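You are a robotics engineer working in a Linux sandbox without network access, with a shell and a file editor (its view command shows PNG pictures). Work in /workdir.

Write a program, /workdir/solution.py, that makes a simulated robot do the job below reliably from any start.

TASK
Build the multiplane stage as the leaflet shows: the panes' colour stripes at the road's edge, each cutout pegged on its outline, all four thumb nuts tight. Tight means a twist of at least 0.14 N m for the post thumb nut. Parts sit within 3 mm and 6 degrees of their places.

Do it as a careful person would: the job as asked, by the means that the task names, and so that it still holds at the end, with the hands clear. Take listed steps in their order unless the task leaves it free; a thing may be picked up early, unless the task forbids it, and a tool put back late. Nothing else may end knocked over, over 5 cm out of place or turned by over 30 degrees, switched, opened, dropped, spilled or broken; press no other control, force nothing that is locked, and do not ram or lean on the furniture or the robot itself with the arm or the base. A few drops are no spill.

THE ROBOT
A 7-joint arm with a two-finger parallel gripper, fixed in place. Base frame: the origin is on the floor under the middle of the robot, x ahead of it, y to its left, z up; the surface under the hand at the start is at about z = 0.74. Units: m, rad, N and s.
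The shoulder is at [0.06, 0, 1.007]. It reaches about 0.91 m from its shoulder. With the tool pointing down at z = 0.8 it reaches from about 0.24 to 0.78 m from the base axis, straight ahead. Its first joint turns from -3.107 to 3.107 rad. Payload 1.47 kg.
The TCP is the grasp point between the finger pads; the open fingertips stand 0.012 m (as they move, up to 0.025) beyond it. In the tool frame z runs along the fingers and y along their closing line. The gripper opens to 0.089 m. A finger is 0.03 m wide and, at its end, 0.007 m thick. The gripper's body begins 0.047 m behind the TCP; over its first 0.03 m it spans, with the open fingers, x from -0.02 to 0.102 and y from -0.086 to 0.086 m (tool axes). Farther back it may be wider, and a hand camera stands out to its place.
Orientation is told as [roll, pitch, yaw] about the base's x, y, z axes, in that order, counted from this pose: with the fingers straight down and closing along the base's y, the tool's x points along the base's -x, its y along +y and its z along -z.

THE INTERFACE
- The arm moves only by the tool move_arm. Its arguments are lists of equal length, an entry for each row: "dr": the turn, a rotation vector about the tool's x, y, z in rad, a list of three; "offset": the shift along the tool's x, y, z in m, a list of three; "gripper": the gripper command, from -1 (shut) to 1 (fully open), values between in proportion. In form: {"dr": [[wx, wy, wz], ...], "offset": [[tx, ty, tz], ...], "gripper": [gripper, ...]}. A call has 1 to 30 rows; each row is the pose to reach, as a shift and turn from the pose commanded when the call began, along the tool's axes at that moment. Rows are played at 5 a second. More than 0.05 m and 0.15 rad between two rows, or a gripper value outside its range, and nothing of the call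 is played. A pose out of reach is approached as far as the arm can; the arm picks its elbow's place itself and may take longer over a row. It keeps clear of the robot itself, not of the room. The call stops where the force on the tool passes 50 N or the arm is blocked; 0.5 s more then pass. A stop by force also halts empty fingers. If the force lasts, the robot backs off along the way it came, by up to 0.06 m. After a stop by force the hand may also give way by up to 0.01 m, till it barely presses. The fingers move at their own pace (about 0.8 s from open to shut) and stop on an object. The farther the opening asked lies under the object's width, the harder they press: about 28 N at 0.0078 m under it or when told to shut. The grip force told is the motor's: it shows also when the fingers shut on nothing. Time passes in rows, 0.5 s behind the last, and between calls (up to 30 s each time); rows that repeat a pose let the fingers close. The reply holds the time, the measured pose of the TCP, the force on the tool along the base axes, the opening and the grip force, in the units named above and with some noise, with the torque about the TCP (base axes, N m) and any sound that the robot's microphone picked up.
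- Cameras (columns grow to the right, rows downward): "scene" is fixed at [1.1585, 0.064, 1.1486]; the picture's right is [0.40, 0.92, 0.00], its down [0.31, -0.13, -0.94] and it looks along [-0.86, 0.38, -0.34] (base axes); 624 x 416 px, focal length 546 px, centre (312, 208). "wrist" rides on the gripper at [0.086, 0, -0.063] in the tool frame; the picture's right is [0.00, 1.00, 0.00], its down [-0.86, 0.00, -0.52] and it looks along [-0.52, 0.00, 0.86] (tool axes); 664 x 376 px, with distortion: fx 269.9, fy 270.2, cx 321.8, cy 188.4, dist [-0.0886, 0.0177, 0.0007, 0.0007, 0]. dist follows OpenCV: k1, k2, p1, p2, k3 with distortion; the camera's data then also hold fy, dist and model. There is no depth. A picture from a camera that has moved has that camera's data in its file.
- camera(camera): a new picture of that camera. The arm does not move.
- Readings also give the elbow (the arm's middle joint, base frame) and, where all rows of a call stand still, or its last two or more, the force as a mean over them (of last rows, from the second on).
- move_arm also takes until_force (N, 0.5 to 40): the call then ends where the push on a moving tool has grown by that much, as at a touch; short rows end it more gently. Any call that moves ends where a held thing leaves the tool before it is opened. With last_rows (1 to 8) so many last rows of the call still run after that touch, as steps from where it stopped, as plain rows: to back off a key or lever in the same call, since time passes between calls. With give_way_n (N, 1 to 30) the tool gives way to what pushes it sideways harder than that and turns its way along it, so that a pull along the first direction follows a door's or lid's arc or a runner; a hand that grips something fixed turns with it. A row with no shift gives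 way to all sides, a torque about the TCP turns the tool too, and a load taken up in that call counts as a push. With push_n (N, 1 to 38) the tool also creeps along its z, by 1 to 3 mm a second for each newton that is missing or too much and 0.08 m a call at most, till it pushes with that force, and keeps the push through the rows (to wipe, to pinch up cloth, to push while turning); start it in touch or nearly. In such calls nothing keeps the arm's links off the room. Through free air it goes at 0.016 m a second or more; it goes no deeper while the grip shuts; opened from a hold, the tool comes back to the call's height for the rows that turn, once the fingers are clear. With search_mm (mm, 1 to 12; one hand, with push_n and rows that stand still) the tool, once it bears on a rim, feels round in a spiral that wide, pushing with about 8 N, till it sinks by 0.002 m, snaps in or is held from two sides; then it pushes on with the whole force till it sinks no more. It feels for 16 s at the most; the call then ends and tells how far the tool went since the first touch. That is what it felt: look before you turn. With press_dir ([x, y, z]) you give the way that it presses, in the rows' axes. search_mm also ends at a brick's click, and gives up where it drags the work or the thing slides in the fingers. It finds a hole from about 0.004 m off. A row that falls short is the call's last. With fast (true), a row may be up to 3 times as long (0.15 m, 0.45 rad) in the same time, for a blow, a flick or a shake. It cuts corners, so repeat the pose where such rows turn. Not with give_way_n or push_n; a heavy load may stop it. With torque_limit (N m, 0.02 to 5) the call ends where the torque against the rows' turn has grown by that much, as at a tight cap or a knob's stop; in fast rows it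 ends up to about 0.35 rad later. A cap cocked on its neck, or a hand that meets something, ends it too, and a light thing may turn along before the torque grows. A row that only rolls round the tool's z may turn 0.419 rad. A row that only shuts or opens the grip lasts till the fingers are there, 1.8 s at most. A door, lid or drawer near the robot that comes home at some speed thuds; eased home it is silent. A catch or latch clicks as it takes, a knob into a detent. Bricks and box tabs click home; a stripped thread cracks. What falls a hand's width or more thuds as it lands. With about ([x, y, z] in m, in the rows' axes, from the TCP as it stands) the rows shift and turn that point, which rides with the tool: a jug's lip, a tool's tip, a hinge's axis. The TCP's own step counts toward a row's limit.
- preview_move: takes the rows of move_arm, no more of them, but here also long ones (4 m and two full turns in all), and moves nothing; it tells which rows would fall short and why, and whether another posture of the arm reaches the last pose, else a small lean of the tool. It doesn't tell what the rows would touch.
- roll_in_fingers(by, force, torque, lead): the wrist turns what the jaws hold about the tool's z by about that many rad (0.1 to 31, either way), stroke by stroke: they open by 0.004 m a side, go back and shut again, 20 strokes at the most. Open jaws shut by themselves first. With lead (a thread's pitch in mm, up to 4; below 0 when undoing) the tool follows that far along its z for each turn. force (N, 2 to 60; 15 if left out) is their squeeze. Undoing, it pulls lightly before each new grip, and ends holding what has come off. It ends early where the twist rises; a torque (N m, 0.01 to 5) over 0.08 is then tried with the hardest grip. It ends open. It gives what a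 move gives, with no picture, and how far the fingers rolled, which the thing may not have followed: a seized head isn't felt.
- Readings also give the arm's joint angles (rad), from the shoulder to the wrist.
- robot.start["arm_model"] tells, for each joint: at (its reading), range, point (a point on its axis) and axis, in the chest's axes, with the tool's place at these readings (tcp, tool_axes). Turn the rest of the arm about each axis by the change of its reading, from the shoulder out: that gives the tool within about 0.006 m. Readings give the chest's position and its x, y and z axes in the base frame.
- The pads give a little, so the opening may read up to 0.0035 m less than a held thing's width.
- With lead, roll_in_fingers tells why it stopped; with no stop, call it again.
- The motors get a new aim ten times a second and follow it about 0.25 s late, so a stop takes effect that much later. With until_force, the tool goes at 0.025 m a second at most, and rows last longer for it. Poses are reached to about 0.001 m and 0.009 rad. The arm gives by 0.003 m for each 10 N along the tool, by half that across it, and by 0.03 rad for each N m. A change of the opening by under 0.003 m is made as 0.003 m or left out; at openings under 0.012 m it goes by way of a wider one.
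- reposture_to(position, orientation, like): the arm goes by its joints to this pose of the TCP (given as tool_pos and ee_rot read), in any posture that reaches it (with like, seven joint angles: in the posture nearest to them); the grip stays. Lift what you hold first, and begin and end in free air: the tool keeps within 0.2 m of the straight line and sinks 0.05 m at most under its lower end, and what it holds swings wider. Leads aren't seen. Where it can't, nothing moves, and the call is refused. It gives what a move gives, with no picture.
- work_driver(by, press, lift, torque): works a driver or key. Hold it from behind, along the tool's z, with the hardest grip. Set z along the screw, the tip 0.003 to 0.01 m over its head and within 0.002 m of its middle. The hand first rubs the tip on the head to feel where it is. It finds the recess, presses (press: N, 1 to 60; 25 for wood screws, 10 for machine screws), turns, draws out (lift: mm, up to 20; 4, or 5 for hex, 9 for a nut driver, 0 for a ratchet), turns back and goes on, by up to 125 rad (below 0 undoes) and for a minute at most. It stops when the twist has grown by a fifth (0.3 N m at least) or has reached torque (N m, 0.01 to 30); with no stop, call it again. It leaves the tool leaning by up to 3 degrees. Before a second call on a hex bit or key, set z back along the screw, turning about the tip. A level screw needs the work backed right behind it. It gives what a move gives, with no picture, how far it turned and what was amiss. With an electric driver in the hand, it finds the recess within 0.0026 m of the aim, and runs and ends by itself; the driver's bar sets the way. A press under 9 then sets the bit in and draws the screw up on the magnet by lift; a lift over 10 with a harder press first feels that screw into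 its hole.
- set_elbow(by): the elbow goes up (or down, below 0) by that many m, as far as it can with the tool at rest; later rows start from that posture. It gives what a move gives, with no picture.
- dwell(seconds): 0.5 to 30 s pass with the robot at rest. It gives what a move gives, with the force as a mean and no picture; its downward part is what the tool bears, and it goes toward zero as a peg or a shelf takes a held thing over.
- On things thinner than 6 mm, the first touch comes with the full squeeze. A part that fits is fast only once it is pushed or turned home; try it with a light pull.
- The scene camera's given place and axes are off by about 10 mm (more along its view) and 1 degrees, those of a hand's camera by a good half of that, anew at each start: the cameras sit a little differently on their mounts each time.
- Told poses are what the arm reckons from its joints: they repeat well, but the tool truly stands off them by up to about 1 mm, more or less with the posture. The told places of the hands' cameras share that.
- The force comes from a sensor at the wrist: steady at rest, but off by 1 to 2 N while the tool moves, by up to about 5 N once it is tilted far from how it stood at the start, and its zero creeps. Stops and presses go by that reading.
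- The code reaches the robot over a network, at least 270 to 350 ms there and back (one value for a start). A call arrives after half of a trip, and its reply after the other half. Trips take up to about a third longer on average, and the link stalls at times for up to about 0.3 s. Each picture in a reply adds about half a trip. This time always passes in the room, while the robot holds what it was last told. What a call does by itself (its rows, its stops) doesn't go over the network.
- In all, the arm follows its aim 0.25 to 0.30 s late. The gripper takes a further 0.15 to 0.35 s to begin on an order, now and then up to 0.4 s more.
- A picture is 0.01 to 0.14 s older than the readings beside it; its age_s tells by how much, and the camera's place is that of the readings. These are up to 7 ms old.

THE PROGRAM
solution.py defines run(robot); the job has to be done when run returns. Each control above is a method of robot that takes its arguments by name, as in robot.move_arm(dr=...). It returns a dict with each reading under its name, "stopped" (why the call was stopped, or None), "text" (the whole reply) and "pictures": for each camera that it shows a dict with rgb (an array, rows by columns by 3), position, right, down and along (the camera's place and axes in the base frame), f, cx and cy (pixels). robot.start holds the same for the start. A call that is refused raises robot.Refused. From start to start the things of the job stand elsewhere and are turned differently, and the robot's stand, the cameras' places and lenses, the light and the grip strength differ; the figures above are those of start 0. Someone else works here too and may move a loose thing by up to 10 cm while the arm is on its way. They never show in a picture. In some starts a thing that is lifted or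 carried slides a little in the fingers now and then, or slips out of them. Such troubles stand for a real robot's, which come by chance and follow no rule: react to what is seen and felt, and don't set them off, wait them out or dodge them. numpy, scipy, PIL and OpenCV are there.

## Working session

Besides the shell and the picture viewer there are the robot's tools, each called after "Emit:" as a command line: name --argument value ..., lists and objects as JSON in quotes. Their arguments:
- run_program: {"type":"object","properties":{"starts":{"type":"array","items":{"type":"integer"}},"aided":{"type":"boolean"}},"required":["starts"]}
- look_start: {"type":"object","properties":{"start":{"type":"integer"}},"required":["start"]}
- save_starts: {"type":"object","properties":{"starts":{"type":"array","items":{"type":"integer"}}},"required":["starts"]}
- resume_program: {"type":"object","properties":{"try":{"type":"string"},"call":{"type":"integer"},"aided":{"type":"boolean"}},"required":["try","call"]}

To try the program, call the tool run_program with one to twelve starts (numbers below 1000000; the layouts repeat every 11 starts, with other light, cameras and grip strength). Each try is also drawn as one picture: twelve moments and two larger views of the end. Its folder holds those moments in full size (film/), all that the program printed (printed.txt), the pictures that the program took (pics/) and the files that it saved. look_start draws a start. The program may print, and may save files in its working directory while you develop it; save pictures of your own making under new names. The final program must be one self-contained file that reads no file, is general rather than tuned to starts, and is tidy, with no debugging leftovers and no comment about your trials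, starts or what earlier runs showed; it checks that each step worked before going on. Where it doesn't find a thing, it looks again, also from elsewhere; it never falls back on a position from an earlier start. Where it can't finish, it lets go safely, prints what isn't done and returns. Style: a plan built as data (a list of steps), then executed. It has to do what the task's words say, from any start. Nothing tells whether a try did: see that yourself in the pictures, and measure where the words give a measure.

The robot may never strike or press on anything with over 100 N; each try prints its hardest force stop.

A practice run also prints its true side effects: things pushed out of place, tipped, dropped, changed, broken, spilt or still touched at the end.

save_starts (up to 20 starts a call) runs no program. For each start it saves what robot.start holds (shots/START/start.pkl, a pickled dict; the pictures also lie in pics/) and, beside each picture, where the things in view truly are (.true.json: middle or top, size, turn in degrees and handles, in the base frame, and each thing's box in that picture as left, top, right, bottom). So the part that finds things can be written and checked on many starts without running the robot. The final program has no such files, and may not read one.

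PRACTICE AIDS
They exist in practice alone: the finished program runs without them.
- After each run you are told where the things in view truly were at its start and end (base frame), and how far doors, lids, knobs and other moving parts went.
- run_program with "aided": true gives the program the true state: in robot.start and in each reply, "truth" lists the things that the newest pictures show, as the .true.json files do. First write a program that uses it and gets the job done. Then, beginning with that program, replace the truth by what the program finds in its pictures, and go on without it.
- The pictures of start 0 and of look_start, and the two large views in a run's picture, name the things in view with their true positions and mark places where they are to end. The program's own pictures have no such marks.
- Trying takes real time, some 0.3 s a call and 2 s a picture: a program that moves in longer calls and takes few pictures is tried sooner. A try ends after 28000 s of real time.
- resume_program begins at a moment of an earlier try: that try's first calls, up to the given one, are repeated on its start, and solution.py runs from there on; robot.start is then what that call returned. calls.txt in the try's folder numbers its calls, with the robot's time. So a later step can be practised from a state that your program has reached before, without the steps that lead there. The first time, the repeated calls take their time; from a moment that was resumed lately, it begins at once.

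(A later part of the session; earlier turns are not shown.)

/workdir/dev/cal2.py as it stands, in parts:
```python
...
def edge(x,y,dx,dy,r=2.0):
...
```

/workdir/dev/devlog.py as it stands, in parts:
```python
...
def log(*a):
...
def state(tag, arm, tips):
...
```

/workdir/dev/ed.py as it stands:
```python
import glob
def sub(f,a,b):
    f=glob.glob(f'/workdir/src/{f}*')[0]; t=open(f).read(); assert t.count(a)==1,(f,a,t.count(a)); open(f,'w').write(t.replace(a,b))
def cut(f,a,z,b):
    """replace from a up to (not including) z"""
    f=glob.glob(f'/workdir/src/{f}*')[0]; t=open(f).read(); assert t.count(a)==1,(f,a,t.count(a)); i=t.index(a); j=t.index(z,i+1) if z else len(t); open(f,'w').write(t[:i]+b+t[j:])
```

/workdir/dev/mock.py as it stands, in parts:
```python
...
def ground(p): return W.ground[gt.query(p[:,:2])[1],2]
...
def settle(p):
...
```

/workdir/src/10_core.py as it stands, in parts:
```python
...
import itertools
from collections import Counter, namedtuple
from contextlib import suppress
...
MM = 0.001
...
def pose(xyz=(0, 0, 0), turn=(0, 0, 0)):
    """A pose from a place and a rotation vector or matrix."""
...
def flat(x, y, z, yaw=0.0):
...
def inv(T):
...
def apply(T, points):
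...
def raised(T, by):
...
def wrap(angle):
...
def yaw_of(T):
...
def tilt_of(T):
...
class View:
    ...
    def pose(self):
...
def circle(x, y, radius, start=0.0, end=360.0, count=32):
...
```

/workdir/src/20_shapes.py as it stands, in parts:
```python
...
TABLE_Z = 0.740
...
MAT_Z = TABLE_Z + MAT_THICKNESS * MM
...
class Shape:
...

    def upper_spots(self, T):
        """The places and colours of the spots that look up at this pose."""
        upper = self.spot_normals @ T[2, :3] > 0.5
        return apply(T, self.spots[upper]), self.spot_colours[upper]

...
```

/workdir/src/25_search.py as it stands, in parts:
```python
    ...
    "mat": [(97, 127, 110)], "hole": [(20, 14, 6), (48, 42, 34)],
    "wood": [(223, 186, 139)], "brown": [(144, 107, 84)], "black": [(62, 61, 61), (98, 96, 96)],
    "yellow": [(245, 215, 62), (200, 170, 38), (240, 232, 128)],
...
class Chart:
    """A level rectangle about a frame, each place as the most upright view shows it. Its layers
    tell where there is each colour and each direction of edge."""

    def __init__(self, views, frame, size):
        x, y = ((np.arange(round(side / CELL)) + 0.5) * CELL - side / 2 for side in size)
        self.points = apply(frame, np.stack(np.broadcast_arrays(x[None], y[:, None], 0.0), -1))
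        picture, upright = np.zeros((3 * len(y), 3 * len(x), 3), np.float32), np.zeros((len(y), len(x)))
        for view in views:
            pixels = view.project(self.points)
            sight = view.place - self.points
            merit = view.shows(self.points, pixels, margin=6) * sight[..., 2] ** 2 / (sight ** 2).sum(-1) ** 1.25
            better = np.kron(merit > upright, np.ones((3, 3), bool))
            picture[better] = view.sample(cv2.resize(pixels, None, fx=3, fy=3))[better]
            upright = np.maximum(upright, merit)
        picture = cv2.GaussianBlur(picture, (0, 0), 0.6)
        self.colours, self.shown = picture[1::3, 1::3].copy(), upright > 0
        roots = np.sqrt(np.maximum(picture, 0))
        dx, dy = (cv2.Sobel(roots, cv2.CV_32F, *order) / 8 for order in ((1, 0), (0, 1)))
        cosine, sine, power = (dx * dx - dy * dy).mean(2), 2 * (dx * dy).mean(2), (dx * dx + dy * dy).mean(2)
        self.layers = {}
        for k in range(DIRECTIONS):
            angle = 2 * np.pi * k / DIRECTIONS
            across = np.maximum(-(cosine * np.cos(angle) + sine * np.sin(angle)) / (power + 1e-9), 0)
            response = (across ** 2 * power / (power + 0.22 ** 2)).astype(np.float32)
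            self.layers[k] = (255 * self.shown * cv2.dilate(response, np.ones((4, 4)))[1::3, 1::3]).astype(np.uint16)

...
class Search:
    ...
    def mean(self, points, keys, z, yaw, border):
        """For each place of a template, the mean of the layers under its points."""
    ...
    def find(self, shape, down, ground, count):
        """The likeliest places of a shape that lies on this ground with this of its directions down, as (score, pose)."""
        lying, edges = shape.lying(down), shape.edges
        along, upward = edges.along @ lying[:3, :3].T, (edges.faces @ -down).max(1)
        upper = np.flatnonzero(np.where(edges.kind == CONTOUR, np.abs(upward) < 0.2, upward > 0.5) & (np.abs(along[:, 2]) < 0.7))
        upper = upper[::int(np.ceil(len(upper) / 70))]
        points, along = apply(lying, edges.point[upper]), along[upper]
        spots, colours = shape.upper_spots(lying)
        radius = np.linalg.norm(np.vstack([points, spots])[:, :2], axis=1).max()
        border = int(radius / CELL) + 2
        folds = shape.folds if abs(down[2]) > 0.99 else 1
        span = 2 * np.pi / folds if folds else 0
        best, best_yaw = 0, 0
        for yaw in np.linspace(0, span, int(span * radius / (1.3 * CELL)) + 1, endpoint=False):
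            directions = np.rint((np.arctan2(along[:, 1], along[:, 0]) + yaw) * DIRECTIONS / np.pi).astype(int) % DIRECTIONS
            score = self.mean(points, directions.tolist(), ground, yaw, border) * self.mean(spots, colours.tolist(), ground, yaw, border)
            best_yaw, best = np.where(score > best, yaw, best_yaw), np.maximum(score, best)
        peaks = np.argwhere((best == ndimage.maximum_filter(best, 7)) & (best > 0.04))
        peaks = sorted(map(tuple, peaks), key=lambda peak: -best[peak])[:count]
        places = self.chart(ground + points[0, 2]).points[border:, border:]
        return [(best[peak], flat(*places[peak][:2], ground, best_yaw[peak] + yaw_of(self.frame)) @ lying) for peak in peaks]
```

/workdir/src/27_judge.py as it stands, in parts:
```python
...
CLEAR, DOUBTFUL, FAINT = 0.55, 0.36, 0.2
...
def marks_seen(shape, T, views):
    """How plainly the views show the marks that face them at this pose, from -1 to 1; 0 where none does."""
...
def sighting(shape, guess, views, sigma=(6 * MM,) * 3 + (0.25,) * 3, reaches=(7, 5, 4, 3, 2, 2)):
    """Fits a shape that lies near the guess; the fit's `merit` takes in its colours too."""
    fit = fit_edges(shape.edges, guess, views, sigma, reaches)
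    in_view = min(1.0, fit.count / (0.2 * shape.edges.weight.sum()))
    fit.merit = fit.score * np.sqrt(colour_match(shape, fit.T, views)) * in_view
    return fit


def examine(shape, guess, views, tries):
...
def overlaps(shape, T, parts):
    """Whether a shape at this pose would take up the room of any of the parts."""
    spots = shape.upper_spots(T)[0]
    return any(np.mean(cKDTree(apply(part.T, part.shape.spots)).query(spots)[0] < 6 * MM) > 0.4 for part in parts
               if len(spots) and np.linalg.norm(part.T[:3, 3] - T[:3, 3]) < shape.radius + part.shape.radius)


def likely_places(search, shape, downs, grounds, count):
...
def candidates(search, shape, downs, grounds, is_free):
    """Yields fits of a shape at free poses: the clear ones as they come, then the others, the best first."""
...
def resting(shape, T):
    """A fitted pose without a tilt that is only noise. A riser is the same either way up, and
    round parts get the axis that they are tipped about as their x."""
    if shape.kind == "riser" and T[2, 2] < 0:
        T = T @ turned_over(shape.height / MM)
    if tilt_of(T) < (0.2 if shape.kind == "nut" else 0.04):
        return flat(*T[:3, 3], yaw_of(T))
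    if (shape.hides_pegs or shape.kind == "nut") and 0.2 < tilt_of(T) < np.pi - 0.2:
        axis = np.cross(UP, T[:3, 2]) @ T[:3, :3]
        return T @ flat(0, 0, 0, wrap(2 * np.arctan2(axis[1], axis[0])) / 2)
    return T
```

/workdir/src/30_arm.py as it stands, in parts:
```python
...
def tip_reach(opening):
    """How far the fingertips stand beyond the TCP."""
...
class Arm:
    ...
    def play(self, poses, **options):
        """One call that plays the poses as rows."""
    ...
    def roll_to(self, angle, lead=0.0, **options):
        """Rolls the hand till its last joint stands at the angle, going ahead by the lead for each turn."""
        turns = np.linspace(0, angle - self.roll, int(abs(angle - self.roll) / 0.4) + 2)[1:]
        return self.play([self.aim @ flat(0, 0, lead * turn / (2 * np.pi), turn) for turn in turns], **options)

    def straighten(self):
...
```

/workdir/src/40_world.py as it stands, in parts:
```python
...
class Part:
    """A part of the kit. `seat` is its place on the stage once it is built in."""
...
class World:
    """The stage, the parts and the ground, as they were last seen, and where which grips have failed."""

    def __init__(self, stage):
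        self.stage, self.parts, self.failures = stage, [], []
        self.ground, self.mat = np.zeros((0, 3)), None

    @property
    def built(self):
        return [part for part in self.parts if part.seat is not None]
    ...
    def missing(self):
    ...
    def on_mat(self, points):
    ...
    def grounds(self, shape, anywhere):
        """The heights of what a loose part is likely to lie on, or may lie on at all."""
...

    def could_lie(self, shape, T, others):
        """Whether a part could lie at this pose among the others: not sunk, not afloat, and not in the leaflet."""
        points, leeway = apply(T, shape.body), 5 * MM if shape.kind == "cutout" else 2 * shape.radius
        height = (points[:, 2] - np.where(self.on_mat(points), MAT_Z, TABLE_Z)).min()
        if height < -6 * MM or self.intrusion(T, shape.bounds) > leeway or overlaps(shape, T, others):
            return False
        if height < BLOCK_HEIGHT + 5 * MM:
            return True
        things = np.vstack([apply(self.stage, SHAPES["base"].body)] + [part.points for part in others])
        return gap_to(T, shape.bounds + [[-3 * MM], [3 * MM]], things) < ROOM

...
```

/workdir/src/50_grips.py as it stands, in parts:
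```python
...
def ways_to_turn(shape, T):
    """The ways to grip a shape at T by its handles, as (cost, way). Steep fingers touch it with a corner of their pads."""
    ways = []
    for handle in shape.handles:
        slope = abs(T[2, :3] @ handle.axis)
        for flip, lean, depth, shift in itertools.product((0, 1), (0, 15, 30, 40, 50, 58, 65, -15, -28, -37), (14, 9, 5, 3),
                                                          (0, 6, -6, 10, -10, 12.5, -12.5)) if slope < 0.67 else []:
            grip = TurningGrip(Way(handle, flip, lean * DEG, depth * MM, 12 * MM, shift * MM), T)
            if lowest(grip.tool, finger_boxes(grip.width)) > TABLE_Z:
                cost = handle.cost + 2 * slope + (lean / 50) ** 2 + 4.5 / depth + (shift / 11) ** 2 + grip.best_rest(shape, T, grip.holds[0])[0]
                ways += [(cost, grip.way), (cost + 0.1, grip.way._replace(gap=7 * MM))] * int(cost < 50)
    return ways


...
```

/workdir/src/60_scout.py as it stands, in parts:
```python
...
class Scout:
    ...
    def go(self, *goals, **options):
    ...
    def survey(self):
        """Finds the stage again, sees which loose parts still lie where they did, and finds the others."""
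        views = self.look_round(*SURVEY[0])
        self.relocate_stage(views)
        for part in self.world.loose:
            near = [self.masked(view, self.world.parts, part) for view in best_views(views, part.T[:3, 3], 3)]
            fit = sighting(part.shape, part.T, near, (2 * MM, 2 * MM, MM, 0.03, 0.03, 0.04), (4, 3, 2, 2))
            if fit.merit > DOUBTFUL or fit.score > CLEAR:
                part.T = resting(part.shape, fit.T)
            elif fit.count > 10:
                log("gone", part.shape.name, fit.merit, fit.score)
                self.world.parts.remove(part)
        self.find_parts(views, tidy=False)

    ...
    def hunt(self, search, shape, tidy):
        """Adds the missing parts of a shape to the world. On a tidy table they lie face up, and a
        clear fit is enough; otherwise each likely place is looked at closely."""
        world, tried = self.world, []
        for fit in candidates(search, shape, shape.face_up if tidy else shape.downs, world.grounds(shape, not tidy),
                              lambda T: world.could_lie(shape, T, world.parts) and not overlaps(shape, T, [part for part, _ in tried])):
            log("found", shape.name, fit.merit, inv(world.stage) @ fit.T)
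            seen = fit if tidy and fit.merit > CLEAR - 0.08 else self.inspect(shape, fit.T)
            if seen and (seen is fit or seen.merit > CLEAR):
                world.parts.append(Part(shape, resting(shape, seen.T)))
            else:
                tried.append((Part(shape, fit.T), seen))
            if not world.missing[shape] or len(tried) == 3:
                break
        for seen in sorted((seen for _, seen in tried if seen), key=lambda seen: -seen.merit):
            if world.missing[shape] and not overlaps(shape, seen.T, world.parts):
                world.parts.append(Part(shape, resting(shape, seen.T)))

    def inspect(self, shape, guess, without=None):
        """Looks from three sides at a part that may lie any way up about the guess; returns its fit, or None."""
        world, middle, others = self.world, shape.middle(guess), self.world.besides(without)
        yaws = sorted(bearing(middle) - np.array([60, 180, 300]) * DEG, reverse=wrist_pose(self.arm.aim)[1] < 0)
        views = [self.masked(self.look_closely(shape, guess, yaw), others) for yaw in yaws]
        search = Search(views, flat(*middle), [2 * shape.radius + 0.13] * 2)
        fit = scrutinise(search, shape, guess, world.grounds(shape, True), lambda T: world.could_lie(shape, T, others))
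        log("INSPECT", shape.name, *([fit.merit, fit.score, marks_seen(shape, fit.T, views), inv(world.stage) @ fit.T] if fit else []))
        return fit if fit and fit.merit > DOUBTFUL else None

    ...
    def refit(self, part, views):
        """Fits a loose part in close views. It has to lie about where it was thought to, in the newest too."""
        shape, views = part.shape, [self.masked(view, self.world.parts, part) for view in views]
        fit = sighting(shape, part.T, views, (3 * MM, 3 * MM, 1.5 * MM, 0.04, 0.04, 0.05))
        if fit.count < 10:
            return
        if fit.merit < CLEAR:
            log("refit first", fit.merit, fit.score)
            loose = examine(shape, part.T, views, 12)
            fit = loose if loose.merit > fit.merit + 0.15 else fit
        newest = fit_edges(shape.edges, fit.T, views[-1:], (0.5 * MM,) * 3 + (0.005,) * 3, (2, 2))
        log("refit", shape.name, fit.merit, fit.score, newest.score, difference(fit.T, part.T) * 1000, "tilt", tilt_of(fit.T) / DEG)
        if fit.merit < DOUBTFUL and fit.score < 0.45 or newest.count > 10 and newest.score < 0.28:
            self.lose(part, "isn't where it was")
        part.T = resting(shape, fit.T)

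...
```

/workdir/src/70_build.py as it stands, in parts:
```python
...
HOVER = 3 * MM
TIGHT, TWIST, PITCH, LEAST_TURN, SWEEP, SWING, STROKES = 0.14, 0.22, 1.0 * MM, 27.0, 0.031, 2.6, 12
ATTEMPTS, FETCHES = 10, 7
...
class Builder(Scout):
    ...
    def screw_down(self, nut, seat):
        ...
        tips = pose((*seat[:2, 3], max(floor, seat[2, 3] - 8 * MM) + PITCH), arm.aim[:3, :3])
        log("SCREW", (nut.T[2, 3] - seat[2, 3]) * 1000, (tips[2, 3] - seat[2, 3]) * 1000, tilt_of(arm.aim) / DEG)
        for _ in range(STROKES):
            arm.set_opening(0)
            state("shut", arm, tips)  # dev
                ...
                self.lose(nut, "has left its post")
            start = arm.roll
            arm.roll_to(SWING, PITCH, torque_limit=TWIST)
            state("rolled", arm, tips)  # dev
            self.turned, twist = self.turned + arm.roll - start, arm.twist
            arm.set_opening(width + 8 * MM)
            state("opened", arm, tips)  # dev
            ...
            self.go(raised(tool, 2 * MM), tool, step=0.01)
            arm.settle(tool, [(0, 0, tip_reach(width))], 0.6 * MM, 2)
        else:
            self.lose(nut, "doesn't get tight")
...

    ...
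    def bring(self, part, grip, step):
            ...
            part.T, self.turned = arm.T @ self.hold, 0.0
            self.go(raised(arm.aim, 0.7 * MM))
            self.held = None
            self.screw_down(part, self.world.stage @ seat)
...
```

```bash
cd /workdir/dev;  export OMP_NUM_THREADS=1; python - <<'E'
from ed import *
# rolling
sub('30','''        """Rolls the hand till its last joint stands at the angle, going ahead by the lead for each turn."""
        turns = np.linspace(0, angle - self.roll, int(abs(angle - self.roll) / 0.4) + 2)[1:]
        return self.play([self.aim @ flat(0, 0, lead * turn / (2 * np.pi), turn) for turn in turns], **options)
''','''        """Rolls the hand till its last joint stands at about the angle, going ahead by the lead for
        each turn; returns how far it rolled."""
        start, joint = self.T, self.roll
        turns = np.linspace(0, angle - joint, int(abs(angle - joint) / 0.4) + 2)[1:]
        self.play([self.aim @ flat(0, 0, lead * turn / (2 * np.pi), turn) for turn in turns], **options)
        return self.roll - joint + wrap(yaw_of(inv(start) @ self.T) - self.roll + joint)
''')
sub('70','''            start = arm.roll
            arm.roll_to(SWING, PITCH, torque_limit=TWIST)
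            state("rolled", arm, tips)  # dev
            self.turned, twist = self.turned + arm.roll - start, arm.twist
''','''            self.turned += arm.roll_to(SWING, PITCH, torque_limit=TWIST)
            state("rolled", arm, tips)  # dev
            twist = arm.twist
''')
sub('70','''            arm.settle(tool, [(0, 0, tip_reach(width))], 0.6 * MM, 2)
''','')
sub('70','''            self.go(raised(arm.aim, 0.7 * MM))
''','')
sub('70','0.031, 2.6, 12','0.031, 2.3, 14')
# holes in the search
sub('25','''        self.layers = {}
''','''        grey, ring = roots.mean(2), cv2.circle(np.zeros((13, 13), np.uint8), (6, 6), 6, 1)
        depth = cv2.dilate(np.maximum(cv2.erode(grey, ring) - grey, 0), np.ones((5, 5)))[1::3, 1::3]
        self.layers = {"pit": (255 * self.shown * depth / (depth + 1)).astype(np.uint16)}
''')
sub('25','''            best_yaw, best =''','''            if len(holes):
                score *= 0.5 + self.mean(holes, ["pit"] * len(holes), ground, yaw, border)
            best_yaw, best =''')
sub('25','''        radius = np.linalg.norm(np.vstack''','''        holes = spots[colours == "hole"]
        radius = np.linalg.norm(np.vstack''')
sub('25','tell where there is each colour and each direction of edge.','tell where there is each colour, each direction of edge, and a dark pit.')
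sub('25','"wood": [(223, 186, 139)],','"wood": [(223, 186, 139), (248, 212, 152)],')
sub('27','''the fit's `merit` takes in its colours too."""''','''the fit's `merit` takes in its colours too, and a riser's holes."""''')
sub('27','''* in_view
    return fit''','''* in_view
    if shape.kind == "riser":
        fit.merit *= 1 + 0.2 * marks_seen(shape, fit.T, views)
    return fit''')
# penetration
sub('20','''    def upper_spots(self, T):''','''    def holds_within(self, points, depth):
        """Which of the points, in the shape's frame, lie so deep inside its outline."""
        sides = ConvexHull(self.hull[:, :2]).equations
        return (np.abs(points[:, 2] + self.height / 2) < self.height / 2 - depth) & ((points[:, :2] @ sides[:, :2].T + sides[:, 2]).max(1) < -depth)

    def upper_spots(self, T):''')
sub('27','''    return any(np.mean(cKDTree(apply(part.T, part.shape.spots)).query(spots)[0] < 6 * MM) > 0.4 for part in parts
               if len(spots) and np.linalg.norm(part.T[:3, 3] - T[:3, 3]) < shape.radius + part.shape.radius)
''','''    return any(np.mean(cKDTree(apply(part.T, part.shape.spots)).query(spots)[0] < 6 * MM) > 0.4
               or shape.holds_within(apply(inv(T) @ part.T, part.shape.body), 3.3 * MM).sum() > 3 for part in parts
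               if len(spots) and np.linalg.norm(part.T[:3, 3] - T[:3, 3]) < shape.radius + part.shape.radius)
''')
sub('27','''    if (shape.hides_pegs or''','''    if shape.kind == "nut" and tilt_of(T) > np.pi - 0.2:
        return pose(T[:3, 3], (np.pi, 0, 0))
    if (shape.hides_pegs or''')
sub('40','''        self.stage, self.parts, self.failures = stage, [], []
''','''        self.stage, self.parts, self.failures, self.refuted = stage, [], [], deque(maxlen=9)
''')
sub('40','''"""The stage, the parts and the ground, as they were last seen, and where which grips have failed."""''',
 '''"""The stage, the parts and the ground, as they were last seen; where which grips have failed, and
    where a close look has lately shown that a part is not."""''')
sub('10','from collections import Counter, namedtuple','from collections import Counter, deque, namedtuple')
sub('40','''    def could_lie(self''','''    def height_of(self, shape, T):
        """How far a shape at this pose is over the mat or the table."""
        points = apply(T, shape.body)
        return (points[:, 2] - np.where(self.on_mat(points), MAT_Z, TABLE_Z)).min()

    def settled(self, shape, T):
        """A fitted pose without its noise, and not sunk into the ground."""
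        T = resting(shape, T)
        return raised(T, np.clip(-self.height_of(shape, T), 0, 2 * MM))

    def could_lie(self''')
sub('40','''        points, leeway = apply(T, shape.body), 5 * MM if shape.kind == "cutout" else 2 * shape.radius
        height = (points[:, 2] - np.where(self.on_mat(points), MAT_Z, TABLE_Z)).min()
''','''        height, leeway = self.height_of(shape, T), 5 * MM if shape.kind == "cutout" else 2 * shape.radius
''')
cut('60','''        world, tried = self.world, []''','    def inspect(','''        world, doubtful, looks = self.world, [], 0

        def is_free(T):
            return world.could_lie(shape, T, world.parts) and not overlaps(shape, T, [part for part in world.refuted if part.shape is shape])

        for fit in candidates(search, shape, shape.face_up if tidy else shape.downs, world.grounds(shape, not tidy), is_free):
            log("found", shape.name, fit.merit, inv(world.stage) @ fit.T)
            plain = tidy and fit.merit > CLEAR - 0.08 and (shape.kind == "cutout" or tilt_of(fit.T) < 0.2)
            seen = fit if plain else self.inspect(shape, fit.T)
            if seen and (plain or seen.merit > CLEAR):
                world.parts.append(Part(shape, world.settled(shape, seen.T)))
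            else:
                looks, doubtful = looks + 1, doubtful + [(seen, Part(shape, fit.T))] * bool(seen)
                world.refuted.append(Part(shape, fit.T))
            if not world.missing[shape] or looks == 3:
                break
        for seen, guess in sorted(doubtful, key=lambda pair: 0.08 * (world.height_of(shape, pair[0].T) > 0.013) - pair[0].merit):
            if world.missing[shape] and not overlaps(shape, seen.T, world.parts):
                world.parts.append(Part(shape, world.settled(shape, seen.T)))
                world.refuted.remove(guess)

''')
sub('60','''                part.T = resting(part.shape, fit.T)''','''                part.T = self.world.settled(part.shape, fit.T)''')
sub('60','''        part.T = resting(shape, fit.T)''','''        part.T = self.world.settled(shape, fit.T)''')
sub('70','''        part.T = resting(shape, fit.T)''','''        part.T = self.world.settled(shape, fit.T)''')
sub('50','(14, 9, 5, 3),','(14, 9, 5, 3, 1.5),')
E
grep -n "def pane_shape" -A22 ../src/20_shapes.py | grep -n "Shape(\|boxes\|height" ; sed -n 1,200p mock.py | head -90
```

```text
13:208-    shape = Shape(name, "pane", PANE_THICKNESS, edges, np.vstack(body), spots + patch(colour, stripe, 0, 5), grasps)
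14:209-    shape.boxes = np.array([[grip.min(0), grip.max(0)] for grip in body[1:]])
"""mock.py layout seed slip : control flow on a kinematic robot with true perception"""
from data import *
import time,traceback
g=src(); exec(open('devlog.py').read(),g); globals().update(g); desc=g['_fmt']
L,seed,slip=int(sys.argv[1]),int(sys.argv[2]),float(sys.argv[3]); rng=np.random.default_rng(seed)
d=load(g,22+L); res,mat=pickle.load(open(f'/workdir/tmp/sur{22+L}.pkl','rb')); V=[v for v in d['V'] if v.tag=='survey']
for v in V: v.image*=np.float32(334/mat.sum())
W=World(d['S']); W.parts=[Part(SHAPES[n],T) for n,Ts in res.items() for T in Ts]; S=W.stage
W.chart_ground(Search(V,S@WATCHED_MIDDLE,WATCHED_SIZE)); del V,d
os.makedirs(f'/workdir/tmp/m{L}_{seed}',exist_ok=True); os.chdir(f'/workdir/tmp/m{L}_{seed}'); open('log.txt','w')
gt=cKDTree(W.ground[:,:2])
def ground(p): return W.ground[gt.query(p[:,:2])[1],2]
def sink(p): 
    pts=p.points; p.T=raised(p.T,-(pts[:,2]-ground(pts)).min())
def seat_near(p):
    for st in PLAN:
        if st.part==p.shape.name and np.linalg.norm((S@seat_of(st))[:2,3]-p.T[:2,3])<.003 and tilt_of(p.T)<.2: return S@seat_of(st)
def floor_gap(p):
    s=seat_near(p)
    if s is not None: return p.T[2,3]-s[2,3]-(.006 if p.shape.kind=='nut' else 0)
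    pts=p.points
    if p.shape.kind=='pane' and np.linalg.norm(p.T[:2,3]-S[:2,3])<.03: return pts[:,2].min()-S[2,3]-.088
    return (pts[:,2]-ground(pts)).min()
def settle(p):
    if seat_near(p) is not None or p.shape.kind=='pane': p.T=raised(p.T,-floor_gap(p)); return
    sh=p.shape; down=-p.T[2,:3]; t=tilt_of(p.T)/DEG
    if sh.kind=='riser': opts=[s*e for e in np.eye(3) for s in (1,-1)]
    elif sh.kind=='nut': opts=[-UP] if t<62 else [UP] if t>118 else [unit(down*(1,1,0))]
    else: opts=sh.face_up if t<76 else [UP] if t>104 else [unit(down*(1,1,0))]
    new=max(opts,key=lambda o:o@down); a=p.T[:3,:3]@new; m=sh.middle(p.T)
    T=pose(m,unit(np.cross(a,-UP)+1e-12)*np.arccos(np.clip(-a[2],-1,1)))@pose(-m)@p.T; p.T=T; sink(p)
def drop(p):
    sh=p.shape; xy=apply(inv(S),p.T[:3,3])[:2]
    for k in range(3000):
        q=xy+rng.normal(0,.02+k*3e-4,2)
        down={'pane':[-UP],'riser':[-UP]*2+slanted([90],[0]),'nut':[-UP]*7+[UP]+slanted([90],[0])*2,'cutout':sh.face_up[1:]*3+[UP]*3+slanted([90],[-90])}[sh.kind]
        p.T=S@flat(*q,0,rng.uniform(0,7))@sh.lying(down[rng.integers(len(down))]); sink(p); pts=p.points
        oth=np.vstack([apply(S,SHAPES['base'].body)]+[o.points for o in W.besides(p)]+([W.ground[W.ground[:,2]>MAT_Z+MM]] if sh.kind!='pane' else []))
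        if cKDTree(oth[:,:2]).query(pts[:,:2])[0].min()>.004 and -.25<q[1]<.09: break
    g['log']('MOCK DROP',sh.name,inv(S)@p.T); R.drops+=1
class Robot:
    class Refused(Exception): pass
    def __init__(s):
        s.T=pose((.0325,.4981,1.0158),FINGERS_DOWN); s.op=.0888; s.clock=0; s.held=None; s.fuse=None; s.drops=0; s.hits=Counter(); s.turn={}
        s.start=s.camera(); s.start['pictures']['scene']=s.start['pictures']['wrist']
    def reply(s,stop=None,text='',**k):
        return dict(clock=s.clock,tool_pos=list(s.T[:3,3]),ee_rot=list(Rotation.from_matrix(s.T[:3,:3]@FINGERS_DOWN).as_euler('xyz')),opening=s.op,ft_force=[0,0,0],ft_torque=[0,0,0],stopped=stop,text=text+(stop or ''),
                    **{'joint angles':[bearing(s.T[:3,3]-HAND_LENGTH*s.T[:3,2]),0,0,1.8,0,1.2,wrist_pose(s.T)[1]]},**k)
    def camera(s,camera=None):
        C=s.T@MOUNT; s.clock+=.5
        return s.reply(pictures={'wrist':dict(rgb=np.zeros((376,664,3),np.uint8),position=C[:3,3],right=C[:3,0],down=C[:3,1],along=C[:3,2],f=270.,cx=322,cy=188)})
    def dwell(s,seconds): return s.reply()
    def grip(s,w):
        if s.held and w>s.op+MM: p=s.held[0]; s.held=None; settle(p)
        if w<s.op and not s.held:
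            for p in W.parts:
                q=apply(inv(s.T),p.points); q=q[(np.abs(q[:,0])<.0165)&(np.abs(q[:,1])<s.op/2)&(q[:,2]<tip_reach(s.op)+.004)&(q[:,2]>-.02)]
                if p.shape.kind=='pane': q=apply(inv(s.T),p.points[apply(inv(p.T),p.points)[:,2]>.002]); q=q[np.abs(q).max(1)<.03]
                if len(q)>2 and np.ptp(q[:,1])>w:
                    s.op=R.expect()-.0015; s.held=(p,inv(s.T)@p.T); s.fuse=int(rng.integers(4,30)) if rng.random()<slip else None; return
        if not s.held: s.op=w
    def expect(s): return g['_B']['b'].world.failures[-1][1].grasp.width
    def move_arm(s,dr,offset,gripper,until_force=None):
        assert 1<=len(dr)<=30; T0=s.T; prev=T0; text=''; s.clock+=.9
        for r,o,gr in zip(dr,offset,gripper):
            T=T0@pose(o,r); e=difference(T,prev); prev=T; s.clock+=.2
            if np.linalg.norm(e[:3])>.0501 or np.linalg.norm(e[3:])>(.419 if np.hypot(*r[:2])+np.linalg.norm(o)<1e-6 else .1501): raise s.Refused(str(e))
            s.grip((gr+1)/2*FULL_OPENING)
            if wrist_pose(T)[0]<-.002: T=drawn_in(T,0); text='out of reach'
            old=s.T; s.T=T
            if s.held:
                p=s.held[0]; p.T=T@s.held[1]; gap=floor_gap(p)
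                if gap<-.0005 and T[2,3]<old[2,3]:
                    if not until_force: s.hits['ram '+p.shape.name]+=1; g['log']('MOCK RAM',p.shape.name,gap*1000); continue
                    s.T=raised(T,-gap); p.T=s.T@s.held[1]; return s.reply('touch')
                if s.fuse is not None and gap>.01:
                    s.fuse-=1
                    if s.fuse<0 and seat_near(p) is None: s.held=None; s.op=0; drop(p); return s.reply('the held thing left the tool')
            if lowest(T,hand_boxes(s.op))<.87:
                for name,pts in [('base',apply(S,SHAPES['base'].body)),('ground',W.ground[np.abs(W.ground[:,:2]-T[:2,3]).max(1)<.1])]+[(p.shape.name,p.points) for p in W.parts if not(s.held and s.held[0] is p) and np.linalg.norm(p.T[:3,3]-T[:3,3])<.3]:
                    if gap_to(T,hand_boxes(s.op+.002)+[[.0005],[-.0005]],pts)==0: s.hits[name]+=1; g['log']('MOCK HIT',name)
        return s.reply(None,text)
    def roll_in_fingers(s,by,force,torque,lead):
        p=min((p for p in W.parts if p.shape.kind=='nut'),key=lambda p:np.linalg.norm(p.T[:3,3]-s.T[:3,3])); s.held=None; s.op=.03; s.clock+=50
        n=min(by,36-s.turn.get(p,0)); s.turn[p]=s.turn.get(p,0)+n; p.T=raised(p.T,-n/6000); s.T=raised(s.T,-n*lead/6283)
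        return s.reply('the twist at the wrist rose to the torque asked for' if n<by else None,**{'fingers rolled':n})
R=Robot()
def fit(edges,T,views,sigma,reaches=(),prior=None,axes=None,eye_sigma=None):
    sh=[x for x in SHAPES.values() if x.edges is edges][0]; Ts=[S] if sh.kind=='base' else [p.T for p in W.parts if p.shape is sh]
    X=min(Ts,key=lambda X:np.linalg.norm(sh.middle(X)-sh.middle(T)))
```

```bash
cd /workdir; ls; wc -l src/*; ls dev; ls runs | tail -20
```

```text
dev
pics
runs
shots
solution.py
src
start0
tmp
   300 src/10_core.py
   268 src/20_shapes.py
    37 src/22_plan.py
   107 src/25_search.py
   117 src/27_judge.py
   269 src/30_arm.py
   152 src/40_world.py
   255 src/50_grips.py
   270 src/60_scout.py
   385 src/70_build.py
  2160 total
ba.py
build.py
cal0.py
cal1.py
cal2.py
cal3.py
cam.py
common.py
data.py
devlog.py
dropdata.py
e2.py
e3.py
ed.py
exlib.py
lg.sh
mock.py
pv.py
s_.py
sheet.py
shp.py
t_a.py
t_base.py
t_cant.py
t_drop.py
t_hold.py
t_hold2.py
t_mos.py
t_mount.py
t_ng.py
t_nut.py
t_pal.py
t_plan.py
t_show.py
t_sun.py
t_sur.py
t_top.py
t_turn.py
t_ud.py
t_zoom.py
up.py
wa.py
x1.py
x2.py
x3.py
x4.py
x5.py
x6.py
015_start71
015_start72
015_start73
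015_start74
015_start75
015_start76
016_start66
016_start67
016_start68
016_start69
016_start70
016_start71
016_start72
016_start73
016_start74
016_start75
016_start76
019_start88
019_start90
019_start91
```

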